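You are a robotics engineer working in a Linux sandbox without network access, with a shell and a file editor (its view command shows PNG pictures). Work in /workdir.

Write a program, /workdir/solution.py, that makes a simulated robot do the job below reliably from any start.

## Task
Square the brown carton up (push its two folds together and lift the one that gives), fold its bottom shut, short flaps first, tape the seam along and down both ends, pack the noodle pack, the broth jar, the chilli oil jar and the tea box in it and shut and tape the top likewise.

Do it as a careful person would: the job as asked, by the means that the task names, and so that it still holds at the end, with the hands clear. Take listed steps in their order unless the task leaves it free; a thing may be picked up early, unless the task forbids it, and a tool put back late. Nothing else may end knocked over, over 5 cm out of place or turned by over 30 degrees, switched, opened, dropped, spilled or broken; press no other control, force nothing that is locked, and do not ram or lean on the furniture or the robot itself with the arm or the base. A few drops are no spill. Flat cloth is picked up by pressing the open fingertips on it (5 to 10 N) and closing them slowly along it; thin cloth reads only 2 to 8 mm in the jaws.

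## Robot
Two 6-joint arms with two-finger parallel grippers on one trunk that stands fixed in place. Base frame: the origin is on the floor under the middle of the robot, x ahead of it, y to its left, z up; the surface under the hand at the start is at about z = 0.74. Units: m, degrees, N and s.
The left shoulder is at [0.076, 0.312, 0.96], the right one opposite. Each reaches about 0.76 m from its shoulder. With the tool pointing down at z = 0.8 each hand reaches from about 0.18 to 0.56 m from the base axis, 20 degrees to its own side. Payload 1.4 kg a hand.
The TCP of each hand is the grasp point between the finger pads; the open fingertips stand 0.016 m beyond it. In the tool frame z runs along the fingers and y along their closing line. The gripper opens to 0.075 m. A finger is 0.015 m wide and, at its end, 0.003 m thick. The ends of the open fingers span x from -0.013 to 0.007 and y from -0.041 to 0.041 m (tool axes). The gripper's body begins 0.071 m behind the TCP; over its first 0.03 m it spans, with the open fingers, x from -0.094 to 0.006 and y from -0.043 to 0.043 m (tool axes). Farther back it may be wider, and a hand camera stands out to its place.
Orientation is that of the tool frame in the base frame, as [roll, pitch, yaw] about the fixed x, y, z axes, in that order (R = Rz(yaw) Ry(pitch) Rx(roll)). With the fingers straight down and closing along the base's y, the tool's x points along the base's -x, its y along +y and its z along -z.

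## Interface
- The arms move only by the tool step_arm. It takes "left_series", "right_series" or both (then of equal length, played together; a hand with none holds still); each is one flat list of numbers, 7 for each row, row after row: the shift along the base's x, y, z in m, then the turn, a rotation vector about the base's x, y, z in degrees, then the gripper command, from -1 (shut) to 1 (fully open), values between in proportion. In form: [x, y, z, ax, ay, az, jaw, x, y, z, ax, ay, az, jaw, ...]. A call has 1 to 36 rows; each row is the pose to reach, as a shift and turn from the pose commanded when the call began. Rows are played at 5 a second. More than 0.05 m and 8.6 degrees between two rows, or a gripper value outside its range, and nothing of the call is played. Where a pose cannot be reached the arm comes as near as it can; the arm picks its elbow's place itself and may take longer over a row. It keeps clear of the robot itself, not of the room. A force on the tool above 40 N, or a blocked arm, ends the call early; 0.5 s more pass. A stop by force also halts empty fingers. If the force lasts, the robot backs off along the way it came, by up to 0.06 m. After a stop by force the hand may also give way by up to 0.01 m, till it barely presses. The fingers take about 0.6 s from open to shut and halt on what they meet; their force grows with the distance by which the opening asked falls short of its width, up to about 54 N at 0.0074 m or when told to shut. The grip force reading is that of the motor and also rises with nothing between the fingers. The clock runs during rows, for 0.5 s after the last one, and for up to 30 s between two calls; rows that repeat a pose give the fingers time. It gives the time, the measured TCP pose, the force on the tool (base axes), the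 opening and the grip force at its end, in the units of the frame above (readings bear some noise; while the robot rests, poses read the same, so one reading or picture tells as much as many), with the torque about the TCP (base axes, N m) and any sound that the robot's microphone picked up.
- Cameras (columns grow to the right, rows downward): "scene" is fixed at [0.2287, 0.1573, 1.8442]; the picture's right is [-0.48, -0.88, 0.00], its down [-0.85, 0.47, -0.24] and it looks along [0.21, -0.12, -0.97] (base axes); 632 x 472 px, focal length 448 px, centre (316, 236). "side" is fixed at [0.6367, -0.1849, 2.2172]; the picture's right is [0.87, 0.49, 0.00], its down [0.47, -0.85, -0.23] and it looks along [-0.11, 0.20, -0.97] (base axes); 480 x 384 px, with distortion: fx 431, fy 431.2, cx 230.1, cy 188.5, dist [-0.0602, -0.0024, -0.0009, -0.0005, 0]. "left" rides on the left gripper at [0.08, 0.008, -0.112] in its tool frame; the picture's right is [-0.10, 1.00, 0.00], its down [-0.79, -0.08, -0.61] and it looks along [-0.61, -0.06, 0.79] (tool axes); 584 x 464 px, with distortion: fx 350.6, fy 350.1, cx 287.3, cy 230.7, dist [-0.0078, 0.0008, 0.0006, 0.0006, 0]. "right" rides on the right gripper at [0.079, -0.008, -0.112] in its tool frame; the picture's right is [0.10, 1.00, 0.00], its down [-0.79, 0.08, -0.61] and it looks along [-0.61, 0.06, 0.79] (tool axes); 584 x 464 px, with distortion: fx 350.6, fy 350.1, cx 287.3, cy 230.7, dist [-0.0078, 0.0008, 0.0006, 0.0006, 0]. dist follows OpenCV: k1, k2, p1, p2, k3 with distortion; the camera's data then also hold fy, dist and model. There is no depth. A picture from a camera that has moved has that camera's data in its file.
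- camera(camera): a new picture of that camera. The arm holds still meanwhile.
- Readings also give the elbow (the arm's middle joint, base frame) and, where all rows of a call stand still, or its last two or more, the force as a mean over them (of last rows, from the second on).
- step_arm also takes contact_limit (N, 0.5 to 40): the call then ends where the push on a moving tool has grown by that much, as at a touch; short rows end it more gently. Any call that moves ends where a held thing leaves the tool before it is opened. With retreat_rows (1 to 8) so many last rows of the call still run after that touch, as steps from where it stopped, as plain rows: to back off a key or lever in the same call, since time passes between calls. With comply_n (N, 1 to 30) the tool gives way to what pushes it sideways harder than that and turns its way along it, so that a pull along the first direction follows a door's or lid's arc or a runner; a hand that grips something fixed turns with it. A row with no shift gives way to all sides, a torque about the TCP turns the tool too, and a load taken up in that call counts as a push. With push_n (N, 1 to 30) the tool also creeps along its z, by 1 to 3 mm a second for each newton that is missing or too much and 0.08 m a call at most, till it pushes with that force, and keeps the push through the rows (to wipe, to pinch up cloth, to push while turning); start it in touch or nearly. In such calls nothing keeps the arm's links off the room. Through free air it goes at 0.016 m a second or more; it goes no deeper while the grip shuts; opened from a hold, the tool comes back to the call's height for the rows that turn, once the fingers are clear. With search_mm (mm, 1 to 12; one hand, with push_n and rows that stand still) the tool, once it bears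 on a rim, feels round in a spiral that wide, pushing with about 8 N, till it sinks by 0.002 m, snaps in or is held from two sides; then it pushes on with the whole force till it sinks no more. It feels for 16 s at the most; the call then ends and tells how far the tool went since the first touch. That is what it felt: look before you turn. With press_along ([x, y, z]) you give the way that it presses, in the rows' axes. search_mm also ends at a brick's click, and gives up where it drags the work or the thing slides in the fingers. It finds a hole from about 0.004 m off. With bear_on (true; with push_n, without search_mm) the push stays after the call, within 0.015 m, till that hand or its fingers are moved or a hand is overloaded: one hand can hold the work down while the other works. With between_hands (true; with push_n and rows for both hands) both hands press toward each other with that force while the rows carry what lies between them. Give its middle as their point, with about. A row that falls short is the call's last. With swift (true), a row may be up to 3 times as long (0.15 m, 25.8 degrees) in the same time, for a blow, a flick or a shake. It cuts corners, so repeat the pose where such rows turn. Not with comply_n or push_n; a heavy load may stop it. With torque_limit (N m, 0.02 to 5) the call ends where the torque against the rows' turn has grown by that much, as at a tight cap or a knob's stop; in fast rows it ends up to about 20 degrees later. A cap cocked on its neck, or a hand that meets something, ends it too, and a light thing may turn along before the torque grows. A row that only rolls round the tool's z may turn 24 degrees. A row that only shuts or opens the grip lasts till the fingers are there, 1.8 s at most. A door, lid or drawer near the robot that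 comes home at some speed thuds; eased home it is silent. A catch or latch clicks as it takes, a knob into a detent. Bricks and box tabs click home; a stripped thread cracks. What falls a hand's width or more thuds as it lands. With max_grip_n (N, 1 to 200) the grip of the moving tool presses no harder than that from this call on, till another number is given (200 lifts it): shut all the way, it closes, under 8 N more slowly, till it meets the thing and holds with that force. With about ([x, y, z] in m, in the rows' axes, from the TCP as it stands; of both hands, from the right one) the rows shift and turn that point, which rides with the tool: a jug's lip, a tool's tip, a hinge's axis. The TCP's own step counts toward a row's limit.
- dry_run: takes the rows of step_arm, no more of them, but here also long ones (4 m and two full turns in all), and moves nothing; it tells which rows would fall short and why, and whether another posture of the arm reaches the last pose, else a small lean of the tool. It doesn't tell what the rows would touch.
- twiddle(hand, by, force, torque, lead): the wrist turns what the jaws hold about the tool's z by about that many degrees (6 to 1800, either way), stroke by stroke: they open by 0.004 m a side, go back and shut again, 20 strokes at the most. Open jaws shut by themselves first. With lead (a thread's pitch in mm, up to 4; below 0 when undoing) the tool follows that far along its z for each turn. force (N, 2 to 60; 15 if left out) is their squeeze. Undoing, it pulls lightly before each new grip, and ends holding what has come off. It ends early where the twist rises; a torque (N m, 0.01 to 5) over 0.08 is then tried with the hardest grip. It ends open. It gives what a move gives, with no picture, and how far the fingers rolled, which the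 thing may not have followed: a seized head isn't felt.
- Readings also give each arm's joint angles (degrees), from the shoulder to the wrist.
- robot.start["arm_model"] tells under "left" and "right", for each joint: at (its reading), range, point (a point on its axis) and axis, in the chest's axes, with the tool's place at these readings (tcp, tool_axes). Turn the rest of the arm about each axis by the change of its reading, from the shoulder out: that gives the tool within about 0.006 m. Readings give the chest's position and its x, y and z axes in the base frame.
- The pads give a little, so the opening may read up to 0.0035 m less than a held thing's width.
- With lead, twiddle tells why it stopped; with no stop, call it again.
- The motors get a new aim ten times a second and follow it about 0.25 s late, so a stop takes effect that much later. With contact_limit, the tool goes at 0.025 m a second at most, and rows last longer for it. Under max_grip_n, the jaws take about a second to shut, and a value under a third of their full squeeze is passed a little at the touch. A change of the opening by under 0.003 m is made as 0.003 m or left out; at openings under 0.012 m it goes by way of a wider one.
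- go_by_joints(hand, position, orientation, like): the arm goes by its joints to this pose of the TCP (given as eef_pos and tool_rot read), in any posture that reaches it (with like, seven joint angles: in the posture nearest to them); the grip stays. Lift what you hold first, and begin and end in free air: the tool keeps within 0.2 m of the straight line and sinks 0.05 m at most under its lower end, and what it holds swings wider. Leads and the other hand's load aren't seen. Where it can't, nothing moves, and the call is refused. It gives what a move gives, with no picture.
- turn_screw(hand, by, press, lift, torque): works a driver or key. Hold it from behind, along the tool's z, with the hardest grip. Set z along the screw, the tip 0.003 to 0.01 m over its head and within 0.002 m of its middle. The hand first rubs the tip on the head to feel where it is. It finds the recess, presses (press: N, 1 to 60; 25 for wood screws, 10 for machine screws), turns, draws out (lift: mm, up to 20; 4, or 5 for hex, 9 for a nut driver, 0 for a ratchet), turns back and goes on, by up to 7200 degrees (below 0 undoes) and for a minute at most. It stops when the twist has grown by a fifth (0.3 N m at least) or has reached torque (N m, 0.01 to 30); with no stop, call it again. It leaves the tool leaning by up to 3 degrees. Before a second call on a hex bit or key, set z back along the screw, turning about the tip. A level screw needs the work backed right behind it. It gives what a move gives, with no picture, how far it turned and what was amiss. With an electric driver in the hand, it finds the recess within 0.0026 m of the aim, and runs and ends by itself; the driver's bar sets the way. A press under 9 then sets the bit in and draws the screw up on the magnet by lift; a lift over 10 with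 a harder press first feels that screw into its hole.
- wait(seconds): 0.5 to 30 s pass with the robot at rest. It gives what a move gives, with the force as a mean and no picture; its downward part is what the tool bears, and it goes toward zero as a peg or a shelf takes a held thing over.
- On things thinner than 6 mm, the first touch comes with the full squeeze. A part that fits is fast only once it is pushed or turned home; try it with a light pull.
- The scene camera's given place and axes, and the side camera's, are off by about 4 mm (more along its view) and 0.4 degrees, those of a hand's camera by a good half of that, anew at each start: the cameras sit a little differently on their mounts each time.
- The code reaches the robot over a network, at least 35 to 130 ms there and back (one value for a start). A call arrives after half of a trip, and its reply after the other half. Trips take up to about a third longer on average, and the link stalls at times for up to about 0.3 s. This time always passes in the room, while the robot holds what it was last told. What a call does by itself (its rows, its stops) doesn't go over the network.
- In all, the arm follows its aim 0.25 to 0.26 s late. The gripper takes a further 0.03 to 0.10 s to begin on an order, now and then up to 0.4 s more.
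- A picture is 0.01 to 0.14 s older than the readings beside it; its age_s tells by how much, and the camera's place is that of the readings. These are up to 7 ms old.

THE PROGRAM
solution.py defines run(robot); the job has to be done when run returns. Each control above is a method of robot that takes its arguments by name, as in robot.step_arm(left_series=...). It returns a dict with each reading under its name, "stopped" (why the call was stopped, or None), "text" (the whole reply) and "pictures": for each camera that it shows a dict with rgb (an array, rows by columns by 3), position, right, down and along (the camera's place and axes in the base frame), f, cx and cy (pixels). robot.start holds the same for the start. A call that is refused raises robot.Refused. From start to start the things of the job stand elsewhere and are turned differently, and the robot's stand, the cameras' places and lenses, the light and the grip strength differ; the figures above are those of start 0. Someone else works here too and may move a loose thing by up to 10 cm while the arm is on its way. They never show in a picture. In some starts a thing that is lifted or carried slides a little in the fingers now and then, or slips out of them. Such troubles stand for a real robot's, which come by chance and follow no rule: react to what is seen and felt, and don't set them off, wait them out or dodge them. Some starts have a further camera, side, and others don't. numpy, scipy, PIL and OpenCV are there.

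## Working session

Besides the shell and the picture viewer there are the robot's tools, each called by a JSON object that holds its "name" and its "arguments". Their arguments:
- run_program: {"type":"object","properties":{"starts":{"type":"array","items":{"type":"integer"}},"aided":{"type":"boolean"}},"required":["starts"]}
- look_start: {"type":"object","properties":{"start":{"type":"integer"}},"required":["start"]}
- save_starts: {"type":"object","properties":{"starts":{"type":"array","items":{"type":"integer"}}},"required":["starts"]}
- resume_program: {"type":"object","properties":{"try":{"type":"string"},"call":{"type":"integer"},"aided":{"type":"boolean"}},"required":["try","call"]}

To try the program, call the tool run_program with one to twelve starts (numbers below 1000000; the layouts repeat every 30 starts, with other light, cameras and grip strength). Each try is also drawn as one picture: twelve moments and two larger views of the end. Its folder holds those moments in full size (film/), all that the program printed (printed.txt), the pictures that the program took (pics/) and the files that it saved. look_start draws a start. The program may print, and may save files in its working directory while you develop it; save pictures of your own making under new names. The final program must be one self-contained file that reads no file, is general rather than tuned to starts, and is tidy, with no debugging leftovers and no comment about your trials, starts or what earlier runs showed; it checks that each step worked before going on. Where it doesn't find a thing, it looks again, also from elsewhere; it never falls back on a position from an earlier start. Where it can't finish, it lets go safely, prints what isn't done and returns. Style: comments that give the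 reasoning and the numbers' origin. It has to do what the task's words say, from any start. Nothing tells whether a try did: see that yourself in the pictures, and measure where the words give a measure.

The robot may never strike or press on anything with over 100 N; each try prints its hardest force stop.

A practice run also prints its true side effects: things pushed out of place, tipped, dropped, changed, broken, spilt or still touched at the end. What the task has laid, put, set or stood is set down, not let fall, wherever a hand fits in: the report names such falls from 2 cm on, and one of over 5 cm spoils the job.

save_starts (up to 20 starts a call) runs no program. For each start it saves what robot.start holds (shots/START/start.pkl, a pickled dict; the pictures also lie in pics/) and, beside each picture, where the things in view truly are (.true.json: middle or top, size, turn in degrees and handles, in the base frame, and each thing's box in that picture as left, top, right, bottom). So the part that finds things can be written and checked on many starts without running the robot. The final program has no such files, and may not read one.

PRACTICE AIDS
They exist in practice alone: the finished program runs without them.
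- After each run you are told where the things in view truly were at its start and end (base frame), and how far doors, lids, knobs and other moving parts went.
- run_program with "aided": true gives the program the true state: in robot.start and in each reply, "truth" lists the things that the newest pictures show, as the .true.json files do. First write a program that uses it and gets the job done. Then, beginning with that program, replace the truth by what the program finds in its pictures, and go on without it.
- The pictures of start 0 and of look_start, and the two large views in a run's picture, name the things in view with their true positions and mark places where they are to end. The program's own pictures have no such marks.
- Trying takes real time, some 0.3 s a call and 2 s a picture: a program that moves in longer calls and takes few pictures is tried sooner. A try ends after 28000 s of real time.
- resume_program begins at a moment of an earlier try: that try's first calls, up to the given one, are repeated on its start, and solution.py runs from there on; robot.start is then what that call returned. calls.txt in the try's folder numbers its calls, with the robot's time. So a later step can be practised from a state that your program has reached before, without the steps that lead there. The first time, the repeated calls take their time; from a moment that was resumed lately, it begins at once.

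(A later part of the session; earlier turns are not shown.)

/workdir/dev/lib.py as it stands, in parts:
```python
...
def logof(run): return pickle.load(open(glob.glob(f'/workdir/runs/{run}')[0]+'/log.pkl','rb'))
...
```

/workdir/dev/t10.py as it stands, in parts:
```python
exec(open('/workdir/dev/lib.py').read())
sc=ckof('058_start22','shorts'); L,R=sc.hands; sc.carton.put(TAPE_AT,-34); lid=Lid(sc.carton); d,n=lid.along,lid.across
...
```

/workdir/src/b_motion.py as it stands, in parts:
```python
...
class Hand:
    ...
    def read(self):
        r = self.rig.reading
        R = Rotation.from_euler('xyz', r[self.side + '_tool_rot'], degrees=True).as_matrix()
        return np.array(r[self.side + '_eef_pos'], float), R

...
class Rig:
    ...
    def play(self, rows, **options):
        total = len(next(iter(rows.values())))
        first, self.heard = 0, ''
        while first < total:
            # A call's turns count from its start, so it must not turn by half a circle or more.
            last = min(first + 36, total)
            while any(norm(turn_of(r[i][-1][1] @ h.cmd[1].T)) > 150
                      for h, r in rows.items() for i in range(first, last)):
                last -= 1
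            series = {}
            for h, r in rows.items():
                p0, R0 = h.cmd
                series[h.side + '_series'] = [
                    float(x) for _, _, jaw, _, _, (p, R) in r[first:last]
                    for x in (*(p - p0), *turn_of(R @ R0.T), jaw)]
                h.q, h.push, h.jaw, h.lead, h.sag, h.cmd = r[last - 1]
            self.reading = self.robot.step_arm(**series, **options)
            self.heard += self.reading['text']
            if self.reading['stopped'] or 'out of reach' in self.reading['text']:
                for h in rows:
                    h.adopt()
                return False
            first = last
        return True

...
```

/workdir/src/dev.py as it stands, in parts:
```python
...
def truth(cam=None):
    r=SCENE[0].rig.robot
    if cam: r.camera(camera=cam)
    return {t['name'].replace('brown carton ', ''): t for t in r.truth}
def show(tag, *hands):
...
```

View /workdir/runs/061_start1/film.png

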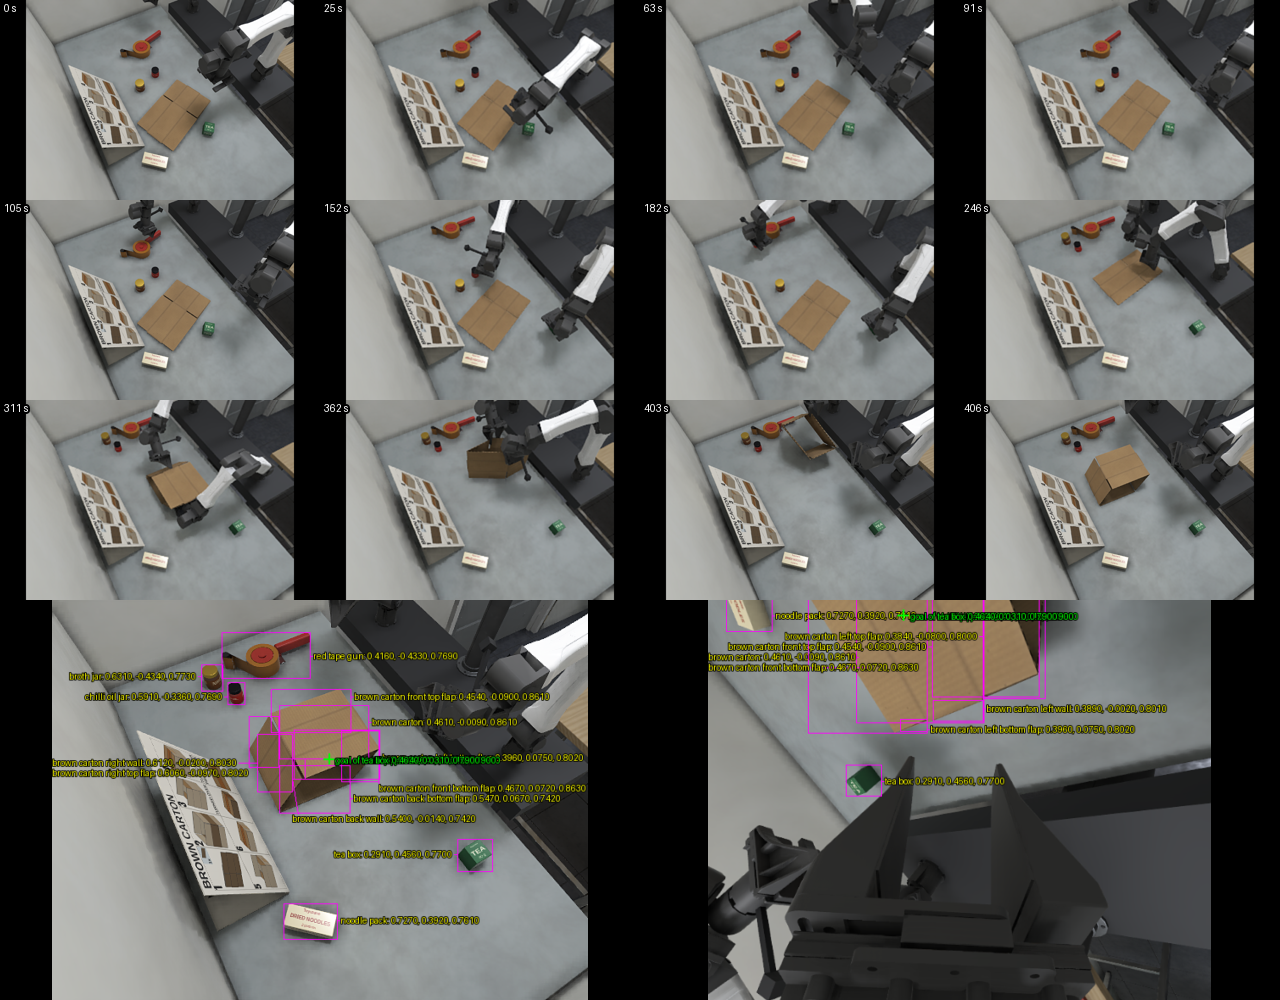

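```bash
cd /workdir && cat > dev/lg.py <<'E'
# lg.py run a b : compact log of calls a..b
exec(open('/workdir/dev/lib.py').read())
for n,name,k,e in logof(sys.argv[1]):
    if not int(sys.argv[2])<=n<=int(sys.argv[3]): continue
    T={t['name'].replace('brown carton ',''):t for t in e.get('truth',[])}
    o=f"{n} {name[:4]}"
    if name!='camera':
        o+=f" t{e['clock']:.0f}"
        for s in ('left','right'):
            if name=='step_arm' and s+'_series' not in k: continue
            o+=f" {s[0]}{np.round(np.array(e[s+'_eef_pos'])*1000).astype(int)} F{np.round(e[s+'_contact_force']).astype(int)}"
    for kk,v in T.items():
        if 'wall' in kk and 'now' in v: o+=f" sh{180-v['now'] if 'back' in kk else v['now']:.0f}"; break
    i=T.get('inside')
    if i: o+=f" in{np.round(np.array(i['top'])*1000).astype(int)} {i['yaw']:.0f}"
    o+=' '+' '.join(f"{''.join(w[0] for w in kk.split()[:2])}={v['now']:.0f}" for kk,v in sorted(T.items()) if 'flap' in kk and abs(v.get('now',0))>2.5)
    print(re.sub(r' +',' ',o).replace('[ ','['))
E
sed -i '1a import re' dev/lg.py; python3 dev/lg.py 061_start1 170 188; python3 dev/lg.py 061_start14 140 173
```

```text
170 came sh83 in[349 16 896] -90 bb=-3
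171 step t346 l[296 390 1029] F[4 0 2] r[422 -58 999] F[0 1 -3] sh83 in[349 16 896] -90 bb=-3
172 step t351 l[354 166 956] F[0 0 4] r[348 -154 965] F[0 0 4] sh83 in[349 16 896] -90 bb=-3
173 step t352 r[350 -154 966] F[6 -1 2] sh83 in[349 16 896] -90 bb=-3
174 step t354 l[354 140 957] F[7 2 1] r[348 -129 966] F[5 -2 1] sh83 in[349 16 896] -90 bb=-3
175 step t355 l[353 119 957] F[-1 3 -2] r[347 -108 965] F[-5 -4 -1] sh64 in[340 38 896] -64 bb=-3 lb=6 rb=6
176 step t357 l[361 102 954] F[-5 3 -3] r[354 -91 959] F[-5 -3 0] sh52 in[343 41 896] -41 bb=-3 lb=3
177 step t358 l[361 93 944] F[-6 4 -1] r[356 -76 958] F[-4 -3 0] sh43 in[336 51 896] -37 bb=-3 lb=3
178 step t359 l[353 84 938] F[-2 4 0] r[358 -68 955] F[-6 -5 4] sh36 in[330 57 896] -33 bb=-3 lb=3
179 step t360 l[356 80 928] F[1 2 2] r[359 -66 948] F[-2 -3 10] sh35 in[328 58 896] -31 bb=-3 lb=3
180 step t362 l[348 81 917] F[0 2 2] r[358 -68 940] F[-1 -1 16] sh35 in[328 58 896] -31 bb=-3 fb=-6 lb=3
181 step t363 l[347 78 911] F[-1 4 3] r[359 -66 932] F[-3 -2 19] sh33 in[328 60 896] -30 bb=-3 bt=3 fb=-6 ft=-4 lb=4 rb=4
182 step t364 l[353 74 907] F[0 3 4] r[364 -59 927] F[-4 -4 20] sh28 in[328 65 896] -29 bb=-3 bt=3 fb=-6 ft=-7 lb=5 rb=5
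183 step t365 l[356 72 903] F[0 3 5] r[368 -56 926] F[-6 -3 19] sh26 in[330 69 896] -28 bb=-4 bt=3 fb=-6 ft=-8 lb=6 rb=5
184 step t366 l[357 71 902] F[1 5 6] r[370 -53 925] F[-6 -3 19] sh25 in[330 71 896] -28 bb=-4 bt=3 fb=-6 ft=-8 lb=7 rb=6
185 step t367 l[358 71 902] F[-1 5 8] r[371 -52 925] F[-8 -4 18] sh24 in[331 73 896] -28 bb=-5 bt=3 fb=-6 ft=-8 lb=7 rb=6
186 step t368 l[358 71 902] F[-4 6 8] r[371 -52 925] F[-7 -3 18] sh24 in[331 73 896] -28 bb=-5 bt=3 fb=-6 ft=-8 lb=7 rb=6
187 step t369 l[358 71 902] F[-4 5 9] r[371 -52 925] F[-7 -2 17] sh24 in[331 73 896] -28 bb=-5 bt=3 fb=-6 ft=-8 lb=7 rb=6
188 step t370 l[358 72 902] F[-4 4 12] r[371 -53 924] F[-9 -4 16] sh24 in[331 73 896] -28 bb=-5 bt=3 fb=-6 ft=-8 lb=7 rb=6
140 came sh2 in[369 62 814] -98 
141 step t278 l[325 138 793] F[6 -1 -3] r[321 -180 797] F[1 0 2] sh2 in[369 62 814] -98 
142 step t279 l[328 144 794] F[-1 -2 -3] r[319 -166 796] F[5 1 -2] sh2 in[369 62 814] -98 
143 step t280 l[331 144 797] F[0 0 -3] r[324 -169 800] F[0 2 -4] sh2 in[369 62 814] -98 
144 step t281 r[324 -167 801] F[0 0 -4] sh2 in[369 62 814] -98 
145 step t283 l[318 151 761] F[-3 2 22] r[308 -175 768] F[0 -1 19] sh2 in[369 62 814] -98 
146 step t285 l[317 149 762] F[4 -1 16] r[313 -176 770] F[-12 0 14] sh2 in[369 62 813] -98 
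147 step t288 l[309 190 822] F[-1 0 -3] r[295 -236 831] F[-1 1 -3] sh2 in[366 65 814] -98 
148 came sh2 in[366 65 814] -98 
149 came sh2 in[366 65 814] -98 
150 step t290 l[316 146 784] F[-5 3 2] r[309 -179 794] F[-5 -2 1] sh2 in[366 65 814] -98 
151 step t291 l[323 145 787] F[0 0 -4] r[319 -160 798] F[2 0 -4] sh2 in[366 65 814] -98 
152 step t292 l[325 147 797] F[0 -2 -4] r[313 -163 798] F[7 3 -2] sh2 in[366 65 814] -98 
153 step t293 r[313 -160 798] F[2 -1 -3] sh2 in[366 65 814] -98 
154 step t295 l[312 154 761] F[-3 0 21] r[304 -165 768] F[-2 -3 20] sh2 in[366 65 814] -98 
155 step t297 l[312 150 762] F[-5 5 18] r[323 -168 768] F[-10 0 14] sh2 in[371 66 813] -95 
156 step t299 l[305 188 821] F[-1 -2 -3] r[306 -227 830] F[0 1 -3] sh2 in[369 68 814] -95 
157 came sh2 in[369 68 814] -95 
158 came sh2 in[369 68 814] -95 
159 step t304 l[412 209 772] F[-6 -2 2] r[371 -240 775] F[-1 1 3] sh2 in[369 68 814] -95 
160 step t305 l[415 208 772] F[1 1 -3] r[364 -235 773] F[3 -2 0] sh2 in[369 68 814] -95 
161 step t306 l[418 209 781] F[3 1 -4] r[365 -222 781] F[5 -3 -4] sh2 in[369 68 814] -95 
162 step t307 l[415 209 778] F[5 3 -3] r[366 -226 777] F[5 -2 -4] sh2 in[369 68 814] -95 
163 step t309 l[407 210 750] F[-6 4 13] r[358 -226 745] F[-7 -4 13] sh2 in[369 68 814] -95 
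164 step t310 l[407 209 752] F[3 8 4] r[362 -224 746] F[2 -8 1] sh2 in[369 68 814] -95 
165 step t311 l[410 206 752] F[0 8 4] r[365 -221 746] F[5 -2 -4] sh2 in[369 68 814] -95 
166 step t312 l[422 196 754] F[-4 0 0] r[366 -219 748] F[3 -2 -3] sh2 in[369 68 814] -95 
167 step t313 l[420 201 754] F[4 1 0] r[364 -218 750] F[0 -1 -4] sh2 in[369 68 814] -95 
168 step t316 l[415 182 754] F[6 8 0] r[363 -194 751] F[4 -5 -4] sh2 in[368 63 814] -95 
169 step t323 l[407 167 754] F[4 1 -2] r[343 -179 840] F[-1 -6 -3] sh36 in[362 52 817] -100 
170 step t324 l[407 167 754] F[3 2 -1] r[344 -179 840] F[-1 -5 -3] sh36 in[362 52 818] -99 
171 step t326 l[404 192 812] F[-1 0 -4] r[330 -231 904] F[-1 2 -3] sh8 in[362 46 813] -99 
172 came sh8 in[362 46 813] -99 
173 came sh8 in[362 46 813] -99 
```

```bash
cd /workdir && python3 dev/lg.py 061_start0 88 106 | cut -c1-150; python3 dev/lg.py 061_start5 50 61| cut -c1-150; cat src/g_handle.py
```

```text
88 came sh2 in[382 64 814] -87 
89 came sh2 in[382 64 814] -87 
90 step t197 l[412 211 785] F[1 0 3] r[438 -222 782] F[-6 2 2] sh2 in[382 64 814] -87 
91 step t198 l[414 211 786] F[-2 -1 -2] r[431 -218 781] F[5 -2 -1] sh2 in[382 64 814] -87 
92 step t199 r[436 -219 783] F[-1 0 -2] sh2 in[382 64 814] -87 
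93 step t200 r[431 -218 780] F[2 -2 -2] sh2 in[382 64 814] -87 
94 step t202 l[411 212 754] F[-6 -1 7] r[438 -203 780] F[-6 5 17] sh2 in[382 64 814] -87 
95 step t203 l[412 207 756] F[4 3 -3] r[429 -208 790] F[4 0 -3] sh2 in[382 64 814] -87 
96 step t204 l[412 205 756] F[3 3 -2] r[430 -214 787] F[0 2 -4] sh2 in[382 64 814] -87 
97 step t205 l[412 205 756] F[-1 1 -4] r[437 -214 789] F[-1 0 -3] sh2 in[382 64 814] -87 
98 step t206 l[412 207 755] F[-3 -1 2] r[434 -216 787] F[5 -1 -2] sh2 in[382 64 814] -87 
99 step t208 l[409 178 757] F[3 2 -2] r[425 -181 789] F[7 -2 -4] sh2 in[381 53 813] -86 
100 step t216 l[398 159 762] F[4 -1 -2] r[419 -134 884] F[2 0 -4] sh2 in[379 37 813] -84 
101 step t217 l[398 159 762] F[5 -2 -2] r[419 -134 884] F[1 0 -3] sh2 in[379 37 813] -84 
102 step t221 l[400 163 762] F[2 -2 -1] r[406 60 883] F[-7 -4 2] sh2 in[379 40 813] -85 
103 wait t234 l[400 164 762] F[2 -2 0] r[408 61 883] F[-5 -4 1] sh2 in[379 41 813] -85 
104 step t238 r[421 -100 911] F[0 0 2] sh2 in[379 42 813] -85 
105 step t240 l[397 226 802] F[-1 -1 -4] r[426 -162 948] F[0 2 -3] sh2 in[379 43 813] -85 
106 came sh2 in[379 43 813] -85 
50 step t112 r[593 -328 824] F[6 0 -3] sh2 in[501 174 813] -99 
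51 came sh2 in[501 174 813] -99 
52 came sh2 in[501 174 813] -99 
53 came sh2 in[501 174 813] -99 
54 step t114 r[606 -335 780] F[-14 1 1] sh2 in[501 174 813] -99 
55 step t115 r[611 -337 780] F[-10 2 1] sh2 in[501 174 813] -99 
56 step t116 r[604 -334 774] F[0 0 2] sh2 in[501 174 813] -99 
57 step t117 r[603 -333 768] F[14 -1 -1] sh2 in[501 174 813] -99 
58 step t119 r[602 -333 768] F[-3 1 0] sh2 in[501 174 813] -99 
59 step t120 r[609 -332 806] F[1 -1 -5] sh2 in[501 174 813] -99 
60 step t123 r[353 -477 790] F[-4 2 -2] sh2 in[501 174 813] -99 
61 step t124 r[353 -475 784] F[4 -2 -2] sh2 in[501 174 813] -99 
# ---------------------------------------------------------------- picking and placing

# The gun in its own axes: the roller, its centre of weight, and the handle just behind the roll.
ROLLER, GUN_WEIGHT, HANDLE = vec(0.141, -0.05, 0), vec(0.012, -0.005, 0.005), vec(-0.05, -0.0174, 0.004)


def compose(a, b):
    return a[0] + a[1] @ b[0], a[1] @ b[1]


def inverse(a):
    return -a[1].T @ a[0], a[1].T


class Grasp:
    """A pose of the TCP in a thing's axes, with the width between the jaws there."""

    def __init__(self, p, R, width, spare=0.03):
        self.pose, self.width, self.open = (p, R), width, min(0.075, width + spare)


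def grasps(thing):
    """The ways to take a thing by two of its sides, the steepest first."""
    if thing.name == 'tape gun':
        return [Grasp(HANDLE - back * X, tool(Ry(-tilt) @ -Z, side * X), 0.022) for back in (0, 0.025)
                for tilt in (10, 15, 25, 35, 42) for side in (-1, 1)]
    found = []
    for tilt in sorted(range(-165, 181, 15), key=abs) + [22, -22, 38, -38, 52, -52]:
        fingers = Ry(-tilt) @ -Z
        # The TCP goes 18 mm in from where the fingers' line enters the thing.
        depth = (thing.size / 2 / np.maximum(abs(fingers), 1e-6)).min() - 0.018
        found += [Grasp(-depth * fingers, tool(fingers, side * cross(fingers, Y)), thing.size[1]) for side in (1, -1)]
    # At the end of its reach the hand lies so flat that only a grip near the top keeps the camera up.
    edge = vec(-0.008 if not thing.period else 0.018 - thing.size[0] / 2, 0, thing.size[2] / 2 - 0.01)
    return found + [Grasp(edge, tool(Ry(-tilt) @ -Z, -X), thing.size[1]) for tilt in (45, 50, 55, 59, 62)]


def alike(thing, pose, askew=(0,)):
    """The poses in which a thing looks the same as in a given one, or is askew by some degrees."""
    return [(pose[0], Rz(b) @ pose[1] @ Rz(a)) for a in np.arange(0, 360, thing.period or 10) for b in askew]


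def ease(room, pose, grasp, touching=False):
    """Degrees of slack with which a hand takes a thing at a pose, comes and goes; 0 if it cannot."""
    p, R = compose(pose, grasp.pose)
    if R[2, 2] > -0.4 or abs(R[2, 1]) > 0.3:
        return 0
    joints = []
    for there in (p, p - 0.05 * R[:, 2], p + 0.03 * Z):
        joints.append(room.hand.solve(there, R))
        if slack(joints[-1]) < (4 if there is p else -4):
            return 0
    if not touching and any((room.gaps(q, grasp.open) < (0.008, 0.03, 0.005)).any() for q in joints[:2]):
        return 0
    return slack(joints[0])


def easiest(room, poses, grasp):
    return max(((ease(room, pose, grasp), pose) for pose in poses), key=lambda e: e[0])


def places(scene, thing, side, avoid=()):
    """Free upright poses on one side of the table, within the bounds that the stand leaves."""
    solids = [Solid(p) for p in scene.parts(thing)]
    for x, y in itertools.product(np.arange(0.28, 0.68, 0.02), side * np.arange(0.2, 0.5, 0.02)):
        for yaw in np.arange(0, thing.period or 1, 10):
            pose = vec(x, y, TABLE + thing.size[2] / 2), Rz(yaw)
            points = placed([thing.dots], *pose)[0]
            low, high = points.min(0), points.max(0)
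            if (low[0] > 0.245 and high[0] < 0.69 and low[1] > scene.sides[0] + 0.01 and high[1] < scene.sides[1] - 0.01
                    and all(s.gap(points, 0) > 0.003 for s in avoid)
                    and all(s.gap(points, 0) > 0.03 for s in solids if (s.low < high + 0.03).all() and (s.high > low - 0.03).all())):
                yield pose


def beyond(thing):
    """The leaflet is at least this far, if a hand keeps to the robot's side of a thing."""
    return max(0.66, np.vstack(thing.parts())[:, 0].max() + 0.03)


def plan_move(scene, hand, thing, goals):
    """For the first of some goals that can be reached: the pose taken, the grasp, the pose left."""
    room, starts = scene.room(hand, thing, back=beyond(thing)), []
    # Where no square grip is in reach, the shutting jaws turn a packet toward themselves.
    for askew in [(0,)] + [(-a, a) for a in (10, 20, 28) if thing.period in (90, 180)]:
        starts = starts or [(grasp, pose) for grasp in grasps(thing)
                            for merit, pose in [easiest(room, alike(thing, thing.pose(), askew), grasp)] if merit]
    for goal in goals if starts else ():
        for grasp, start in starts:
            merit, end = easiest(room, alike(thing, goal), grasp)
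            if merit:
                return start, grasp, end
    return None


def plan_staging(scene, hand, thing, wanted, near, area):
    """A move to a place outside an area and near a point, where the thing can be taken as wanted."""
    room = scene.room(hand, thing)
    spots = sorted(places(scene, thing, hand.sign, area), key=lambda pose: norm(pose[0][:2] - near))
    return plan_move(scene, hand, thing, (spot for spot in spots if not wanted
                                          or any(easiest(room, alike(thing, spot), g)[0] > 12 for g in wanted)))


def pick(scene, hand, thing, pose, grasp):
    """Take a thing and lift it; False if it has to be planned anew, because it was not there."""
    hand.point = TCP
    p, R = compose(pose, grasp.pose)
    scene.reach({hand: (p - 0.05 * R[:, 2], R)}, jaw=opening(0.075 if thing.size[1] < 0.06 else grasp.open),
                back=beyond(thing))
    # A last look from close by tells where it is against the fingers, and whether it was moved.
    before, yaw = thing.centre, thing.yaw
    fit = scene.follow(thing, [scene.shoot(scene.cameras[hand.side], thing)], thing.spread)
    if fit.good:
        thing.state = fit.state
    else:
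        scene.locate(thing)
    turned = wrap(thing.yaw - yaw, thing.period) if thing.period else 0
    if norm(thing.centre - before) > 0.015 or abs(turned) > 10:
        return False
    pose = thing.centre, Rz(turned) @ pose[1]
    p, R = compose(pose, grasp.pose)
    hand.go(To(p - 0.04 * R[:, 2], R, jaw=opening(grasp.open)), To(p, speed=0.08))
    scene.rig.settle(hand)
    # The gun needs the hardest grip against its overhang; packets and jars need little.
    hand.go(To(jaw=-1, time=1.0), rest=0.4, max_grip_n=200 if thing is scene.gun else 12)
    if not grasp.width - 0.012 < hand.width < grasp.width + 0.005:
        hand.go(To(jaw=opening(grasp.open), time=0.8), To(p - 0.05 * R[:, 2]))
        return False
    # Shutting centres the thing between the jaws.
    centre, axes = compose(inverse(hand.tcp), pose)
    nominal = inverse(grasp.pose)
    thing.grip = vec(centre[0], nominal[0][1], centre[2]), nominal[1]
    hand.held = thing
    hand.load = thing.weight, compose(thing.grip, (GUN_WEIGHT if thing is scene.gun else TCP, np.eye(3)))[0]
    hand.go(To(p + 0.03 * Z, speed=0.06))
    if not hand.holds:
        raise Slipped
    return True


def forget_load(hand):
    if hand.held:
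        hand.held.grip = None
    hand.held, hand.load = None, (0.0, TCP)


def release(scene, hand, pose, width):
    """Set down what the hand holds, just below it, and open the jaws to a width."""
    thing, (p, R) = hand.held, compose(pose, inverse(hand.held.grip))
    hand.go(To(p + 0.006 * Z, R, speed=0.06), To(p, push=-1.5 * Z, speed=0.03), rest=0.4)
    if not hand.holds:
        raise Slipped
    thing.rest = np.eye(3)
    thing.put(pose[0], heading(pose[1][:, 0]))
    forget_load(hand)
    hand.go(To(hand.at, push=0 * Z, time=0.4), To(jaw=opening(width), time=0.6), rest=0.4)


def put_down(scene, hand, pose, grasp, back=0.66):
    hand.point = TCP
    p, R = compose(pose, inverse(hand.held.grip))
    scene.reach({hand: (p + 0.03 * Z, R)}, back=back)
    release(scene, hand, pose, grasp.open)
    hand.go(To(p - 0.05 * R[:, 2] + 0.01 * Z, speed=0.1))


def retrying(scene, hand, thing, step):
    """Repeat a step with a thing until it says that it is done; find the thing anew after a mishap."""
    for _ in range(8):
        try:
            if step():
                return
        except (Slipped, Lost):
            forget_load(hand)
            hand.point = TCP
            hand.go(To(hand.aim + 0.03 * Z, push=0 * Z, jaw=1))
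            scene.rest(hand)
            scene.find([thing], [scene.shoot(c) for c in scene.fixed + [scene.cameras[hand.side]]], [hand])
    raise Stuck(f'the {thing.name} cannot be handled')


def carry_out(scene, hand, thing, plan):
    start, grasp, end = plan
    if not pick(scene, hand, thing, start, grasp):
        return False
    put_down(scene, hand, end, grasp, back=max(0.66, placed([thing.dots], *end)[0][:, 0].max() + 0.03))
    return True


def plan_pick(scene, hand, thing, wanted):
    room = scene.room(hand, thing, back=beyond(thing))
    return next(((pose, grasp) for grasp in wanted
                 for merit, pose in [easiest(room, alike(thing, thing.pose()), grasp)] if merit), None)


def take(scene, hand, thing, wanted, near, area=()):
    """Get a thing into the hand in a wanted grasp, setting it down near a point first if need be."""
    plan = plan_pick(scene, hand, thing, wanted)
    if plan:
        return pick(scene, hand, thing, *plan)
    plan = plan_staging(scene, hand, thing, wanted, near, area)
    if not plan:
        raise Stuck(f'the {thing.name} is out of reach')
    carry_out(scene, hand, thing, plan)
    return False


def hand_for(scene, thing):
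    """The packets stand on the left, the jars and the gun on the right."""
    return scene.left if thing.period in (90, 180) else scene.right


def work_area(scene):
    """Where carton and hands will go: squared and turned over, swung round, taped, and pulled in."""
    carton, heights = scene.carton, (0.6, 0.9)
    area = [block((0.18, 0.56), (-0.365, 0.365), heights), drum(*FLAT_AT[:2], heights, 0.47),
            drum(0.6, -0.125, heights, 0.2), drum(*TAPE_AT[:2], heights, 0.34)]
    if carton.state[SHEAR] < 20:
        corners = np.vstack(carton.parts()) - carton.centre
        area.append(np.vstack([level(c, z) + 1.1 * corners for c in (carton.centre, FLAT_AT) for z in heights]))
    return [Solid(part) for part in area]


def packing_grasps(thing):
    """From above and shallow, so that the hand fits into the carton; packets with a lean for reach."""
    return [Grasp((thing.size[2] / 2 - 0.005) * Z, tool(Ry(-tilt) @ -Z, -X), thing.size[1])
            for tilt in {0: (0, 4), 90: (5, 10), 180: (10, 15)}[thing.period]]


def plan_aside(scene, thing, area):
    hand = hand_for(scene, thing)
    if thing is scene.gun:
        return plan_staging(scene, hand, thing, [], vec(0.42, -0.45), area)
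    # Best is a place near the robot, from which it can later be taken from straight above.
    near = vec(0.3, 0.45 * hand.sign)
    return (plan_staging(scene, hand, thing, packing_grasps(thing), near, area)
            or plan_staging(scene, hand, thing, [], near, area))


def clear_away(scene):
    """Move the things that stand where the carton will be worked on to the sides."""
    area = work_area(scene)

    def in_the_way(thing):
        return any(s.gap(placed([thing.dots], *thing.pose())[0], 0) < -0.008 for s in area)
    for _ in range(12):
        things = sorted(filter(in_the_way, scene.goods), key=lambda t: t.centre[0])
        things = [scene.gun] * in_the_way(scene.gun) + things
        if not things:
            return
        thing = next((t for t in things if plan_aside(scene, t, area)), None)
        if not thing:
            raise Stuck(f'there is no room for the {things[0].name}')

        def step():
            plan = plan_aside(scene, thing, area)
            return not plan or carry_out(scene, hand_for(scene, thing), thing, plan)
        retrying(scene, hand_for(scene, thing), thing, step)
    raise Stuck('the table cannot be cleared')
```

View /workdir/runs/061_start0/film.png

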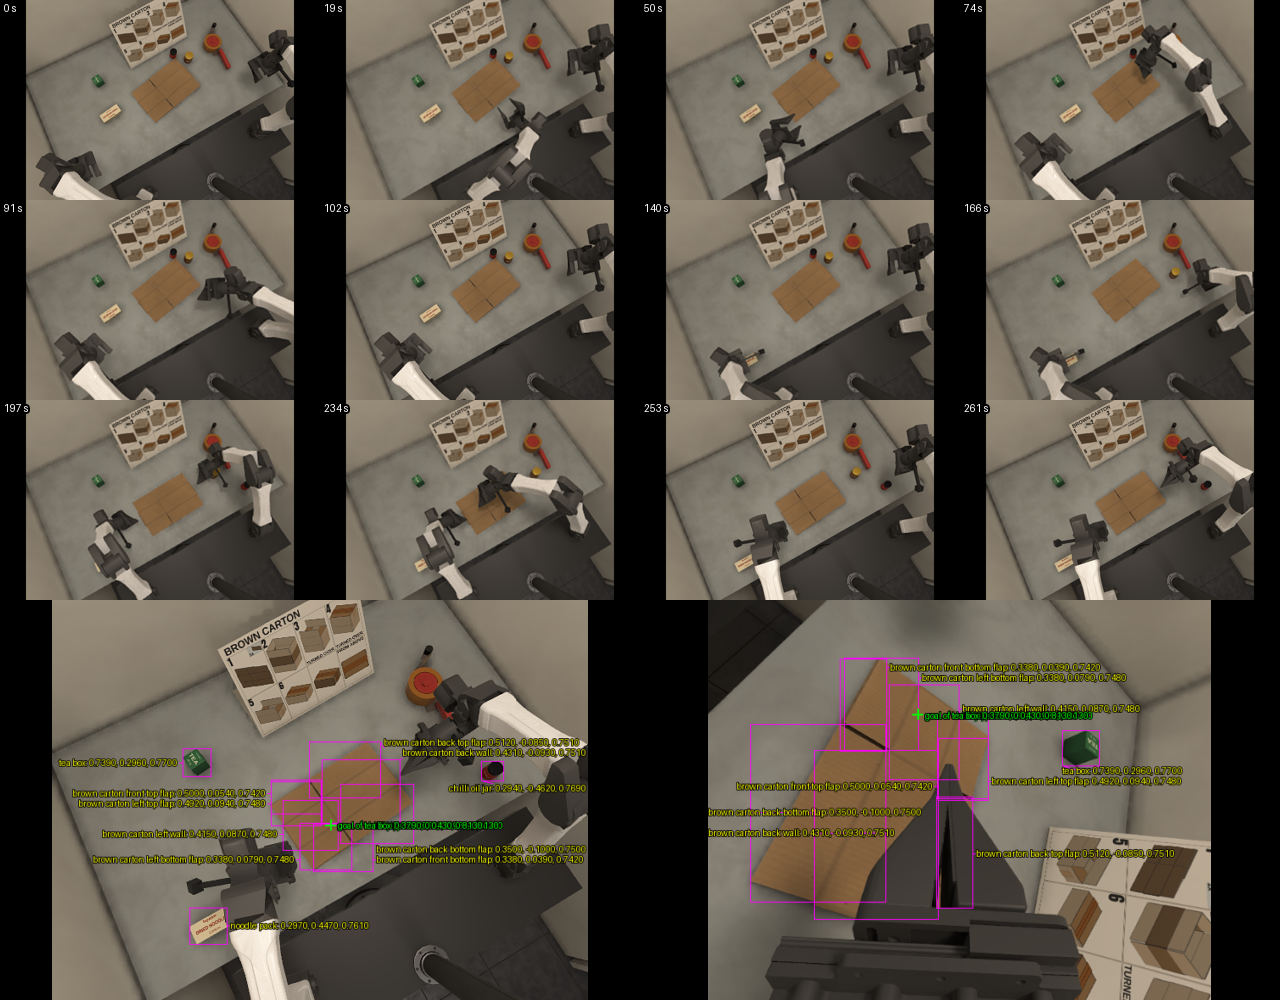

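```bash
cd /workdir && cat > dev/th.py <<'E'
# th.py run a b name... : where things truly were, by call
exec(open('/workdir/dev/lib.py').read())
import re
last=None
for n,name,k,e in logof(sys.argv[1]):
    if not int(sys.argv[2])<=n<=int(sys.argv[3]): continue
    o=''
    for t in e.get('truth',[]):
        if any(w in t['name'] for w in sys.argv[4:]): o+=f" {t['name'][:5]}{np.round(np.array(t.get('centre',t.get('top')))*1000).astype(int)} {t['yaw']:.0f}"
    h=''
    if name!='camera':
        for s in ('left','right'):
            if s+'_series' in k: h+=f" {s[0]}{np.round(np.array(e[s+'_eef_pos'])*1000).astype(int)} w{e[s+'_width']*1000:.0f}"
    else: h=' '+k['camera']
    if o!=last or len(sys.argv)>5: print(n,re.sub(r' +',' ',h+o).replace('[ ','['))
    last=o
E
python3 dev/th.py 061_start0 36 82 broth chilli gun| cut -c1-150;
```

```text
36  r[324 -117 941] w75 broth[611 -252 773] -84 chill[682 -185 769] -12
37  right broth[611 -252 773] -84 chill[682 -185 769] -12
38  r[445 -176 924] w75 broth[611 -252 773] -84 chill[682 -185 769] -12 red t[588 -437 769] -8
39  right broth[611 -252 773] -84 chill[682 -185 769] -12 red t[588 -437 769] -8
40  r[332 -150 930] w75 broth[611 -252 773] -84 chill[682 -185 769] -12 red t[588 -437 769] -8
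41  r[337 -135 976] w75 broth[611 -252 773] -84 chill[682 -185 769] -12
42  right broth[611 -252 773] -84 chill[682 -185 769] -12
43  r[301 -392 1032] w75 broth[611 -252 773] -84 chill[682 -185 769] -12 red t[588 -437 769] -8
44  scene broth[611 -252 773] -84 chill[682 -185 769] -12 red t[588 -437 769] -8
45  side broth[611 -252 773] -84 chill[682 -185 769] -12 red t[588 -437 769] -8
46  scene broth[611 -252 773] -84 chill[682 -185 769] -12 red t[588 -437 769] -8
47  side broth[611 -252 773] -84 chill[682 -185 769] -12 red t[588 -437 769] -8
48  l[524 329 816] w75 broth[611 -252 773] -84 chill[682 -185 769] -12 red t[588 -437 769] -8
49  l[527 328 815] w75 broth[611 -252 773] -84 chill[682 -185 769] -12 red t[588 -437 769] -8
50  left broth[611 -252 773] -84 chill[682 -185 769] -12 red t[588 -437 769] -8
51  l[525 314 763] w75 broth[611 -252 773] -84 chill[682 -185 769] -12 red t[588 -437 769] -8
52  l[525 316 763] w75 broth[611 -252 773] -84 chill[682 -185 769] -12 red t[588 -437 769] -8
53  l[528 316 768] w75 broth[611 -252 773] -84 chill[682 -185 769] -12 red t[588 -437 769] -8
54  l[525 316 764] w75 broth[611 -252 773] -84 chill[682 -185 769] -12 red t[588 -437 769] -8
55  l[525 316 763] w50 broth[611 -252 773] -84 chill[682 -185 769] -12 red t[588 -437 769] -8
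56  l[523 316 788] w50 broth[611 -252 773] -84 chill[682 -185 769] -12 red t[588 -437 769] -8
57  l[330 426 859] w50 broth[611 -252 773] -84 chill[682 -185 769] -12 red t[588 -437 769] -8
58  l[305 456 792] w50 broth[611 -252 773] -84 chill[682 -185 769] -12 red t[588 -437 769] -8
59  l[304 460 791] w50 broth[611 -252 773] -84 chill[682 -185 769] -12 red t[588 -437 769] -8
60  l[307 461 793] w50 broth[611 -252 773] -84 chill[682 -185 769] -12 red t[588 -437 769] -8
61  l[297 455 762] w50 broth[611 -252 773] -84 chill[682 -185 769] -12 red t[588 -437 769] -8
62  l[294 455 761] w75 broth[611 -252 773] -84 chill[682 -185 769] -12 red t[588 -437 769] -8
63  l[306 448 822] w75 broth[611 -252 773] -84 chill[682 -185 769] -12 red t[588 -437 769] -8
64  r[642 -206 817] w75 broth[611 -252 773] -84 chill[682 -185 769] -12 red t[588 -437 769] -8
65  r[647 -205 820] w75 broth[611 -252 773] -84 chill[682 -185 769] -12 red t[588 -437 769] -8
66  r[640 -204 814] w75 broth[611 -252 773] -84 chill[682 -185 769] -12 red t[588 -437 769] -8
67  r[643 -205 817] w75 broth[611 -252 773] -84 chill[682 -185 769] -12 red t[588 -437 769] -8
68  right broth[611 -252 773] -84 chill[682 -185 769] -12 red t[588 -437 769] -8
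69  right broth[611 -252 773] -84 chill[682 -185 769] -12 red t[588 -437 769] -8
70  side broth[611 -252 773] -84 chill[682 -185 769] -12 red t[588 -437 769] -8
71  r[678 -185 788] w75 broth[611 -252 773] -84 chill[682 -185 769] -12 red t[588 -437 769] -8
72  r[677 -185 783] w75 broth[611 -252 773] -84 chill[682 -185 769] -12 red t[588 -437 769] -8
73  r[676 -184 782] w44 broth[611 -252 773] -84 chill[681 -184 769] -12 red t[588 -437 769] -8
74  r[674 -184 802] w44 broth[611 -252 773] -84 chill[678 -185 786] -12 red t[588 -437 769] -8
75  r[295 -449 812] w43 broth[449 -337 773] -169 chill[296 -455 799] -143 red t[588 -437 769] -8
76  r[300 -450 810] w43 broth[449 -337 773] -169 chill[301 -457 797] -144 red t[588 -437 769] -8
77  r[301 -451 810] w43 broth[449 -337 773] -169 chill[302 -458 798] -144 red t[588 -437 769] -8
78  r[294 -454 782] w43 broth[449 -337 773] -169 chill[295 -460 770] -145 red t[588 -437 769] -8
79  r[290 -456 782] w74 broth[449 -337 773] -169 chill[294 -462 769] -145 red t[588 -437 769] -8
80  r[306 -415 828] w74 broth[449 -337 773] -169 chill[294 -462 769] -145 red t[588 -437 769] -8
81  scene broth[449 -337 773] -169 chill[294 -462 769] -145 red t[588 -437 769] -8
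82  side broth[449 -337 773] -169 chill[294 -462 769] -145 red t[588 -437 769] -8
```

```bash
cd /workdir && cat > /tmp/a.py <<'E'
exec(open('/workdir/dev/lib.py').read())
L={n:(k,e) for n,name,k,e in logof('061_start5')}
for n in (59,60,61):
    k,e=L[n]; print(n,e['right_joint angles'],e['right_eef_pos'],e['right_tool_rot'],e['right_elbow'],e['right_width'])
    if n>59: print(np.round(np.array(k['right_series']).reshape(-1,7),3)); print(e['text'][:400])
E
python3 /tmp/a.py; ls runs/061_start5/ runs/061_start5/film
```

```text
59 [-3.2, 70.6, 0.0, 32.9, 59.5, 91.3, 2.9] [0.6086, -0.3323, 0.8063] [-179.6, 17.1, 173.8] [0.329, -0.315, 1.0481] 0.0218
60 [-30.3, 27.0, 0.0, 116.3, 26.2, 83.3, -33.6] [0.3534, -0.477, 0.7904] [-179.7, 12.5, -176.0] [0.1811, -0.37, 1.195] 0.0218
[[-0.017 -0.043  0.002 -0.985 -0.049  2.236 -1.   ]
 [-0.041 -0.077  0.002 -1.565  0.255  4.023 -1.   ]
 [-0.073 -0.106  0.    -2.117  0.471  5.804 -1.   ]
 [-0.11  -0.129 -0.003 -2.656  0.595  7.577 -1.   ]
 [-0.152 -0.146 -0.008 -3.193  0.624  9.334 -1.   ]
 [-0.197 -0.157 -0.015 -3.744  0.556 11.073 -1.   ]
 [-0.241 -0.16  -0.023 -4.271  0.412 12.635 -1.   ]
 [-0.241 -0.16  -0.023 -4.271  0.412 12.635 -1.   ]
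 [-0.241 -0.16  -0.023 -4.271  0.412 12.635 -1.   ]]
clock: 122.9
left_eef_pos: [0.2974, 0.389, 1.0296]
left_tool_rot: [-179.6, 9.5, -159.9]
left_contact_force: [0.2, -0.3, -0.1]
left_mean force: [1.7, 0.5, 0.3]
left_ft_torque: [0.02, 0.0, 0.02]
left_width: 0.0751
left_grasp_force: 0.0
left_joint angles: [-20.8, -2.2, 0.0, 94.4, 78.2, 89.5, -0.7]
left_elbow: [0.0691, 0.3038, 1.2237]
right_eef_pos: [0.3534, -0.477, 0.7904]
right_tool_rot: [-179.7, 12
61 [-29.8, 28.8, 0.0, 115.0, 27.2, 83.9, -32.5] [0.3533, -0.4749, 0.7841] [179.7, 10.8, -176.9] [0.1881, -0.373, 1.1908] 0.0218
[[ 0.031 -0.003  0.007 -0.747 -1.364 -0.921 -1.   ]
 [ 0.031 -0.003  0.007 -0.747 -1.364 -0.921 -1.   ]]
clock: 123.8
left_eef_pos: [0.2974, 0.3891, 1.0296]
left_tool_rot: [-179.6, 9.5, -159.9]
left_contact_force: [0.7, 0.5, 0.1]
left_ft_torque: [0.0, 0.01, 0.03]
left_width: 0.0751
left_grasp_force: 0.0
left_joint angles: [-20.8, -2.2, 0.0, 94.4, 78.2, 89.5, -0.7]
left_elbow: [0.0691, 0.3038, 1.2237]
right_eef_pos: [0.3533, -0.4749, 0.7841]
right_tool_rot: [179.7, 10.8, -176.9]
right_contact_force: [
runs/061_start5/:
c0002_scene.jpg
c0003_side.jpg
c0005_left.jpg
c0007_left.jpg
c0010_left.jpg
c0012_left.jpg
c0014_left.jpg
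c0017_left.jpg
c0019_left.jpg
c0022_left.jpg
c0026_right.jpg
c0029_right.jpg
c0031_right.jpg
c0033_right.jpg
c0035_right.jpg
c0038_right.jpg
c0040_right.jpg
c0042_right.jpg
c0044_scene.jpg
c0045_side.jpg
c0046_scene.jpg
c0047_side.jpg
c0051_right.jpg
c0052_scene.jpg
c0053_right.jpg
calls.txt
film
film.png
log.pkl
pics
printed.txt
solution.py

runs/061_start5/film:
00_0s.png
01_11s.png
02_18s.png
03_31s.png
04_50s.png
05_64s.png
06_73s.png
07_87s.png
08_96s.png
09_110s.png
10_112s.png
11_124s.png
```

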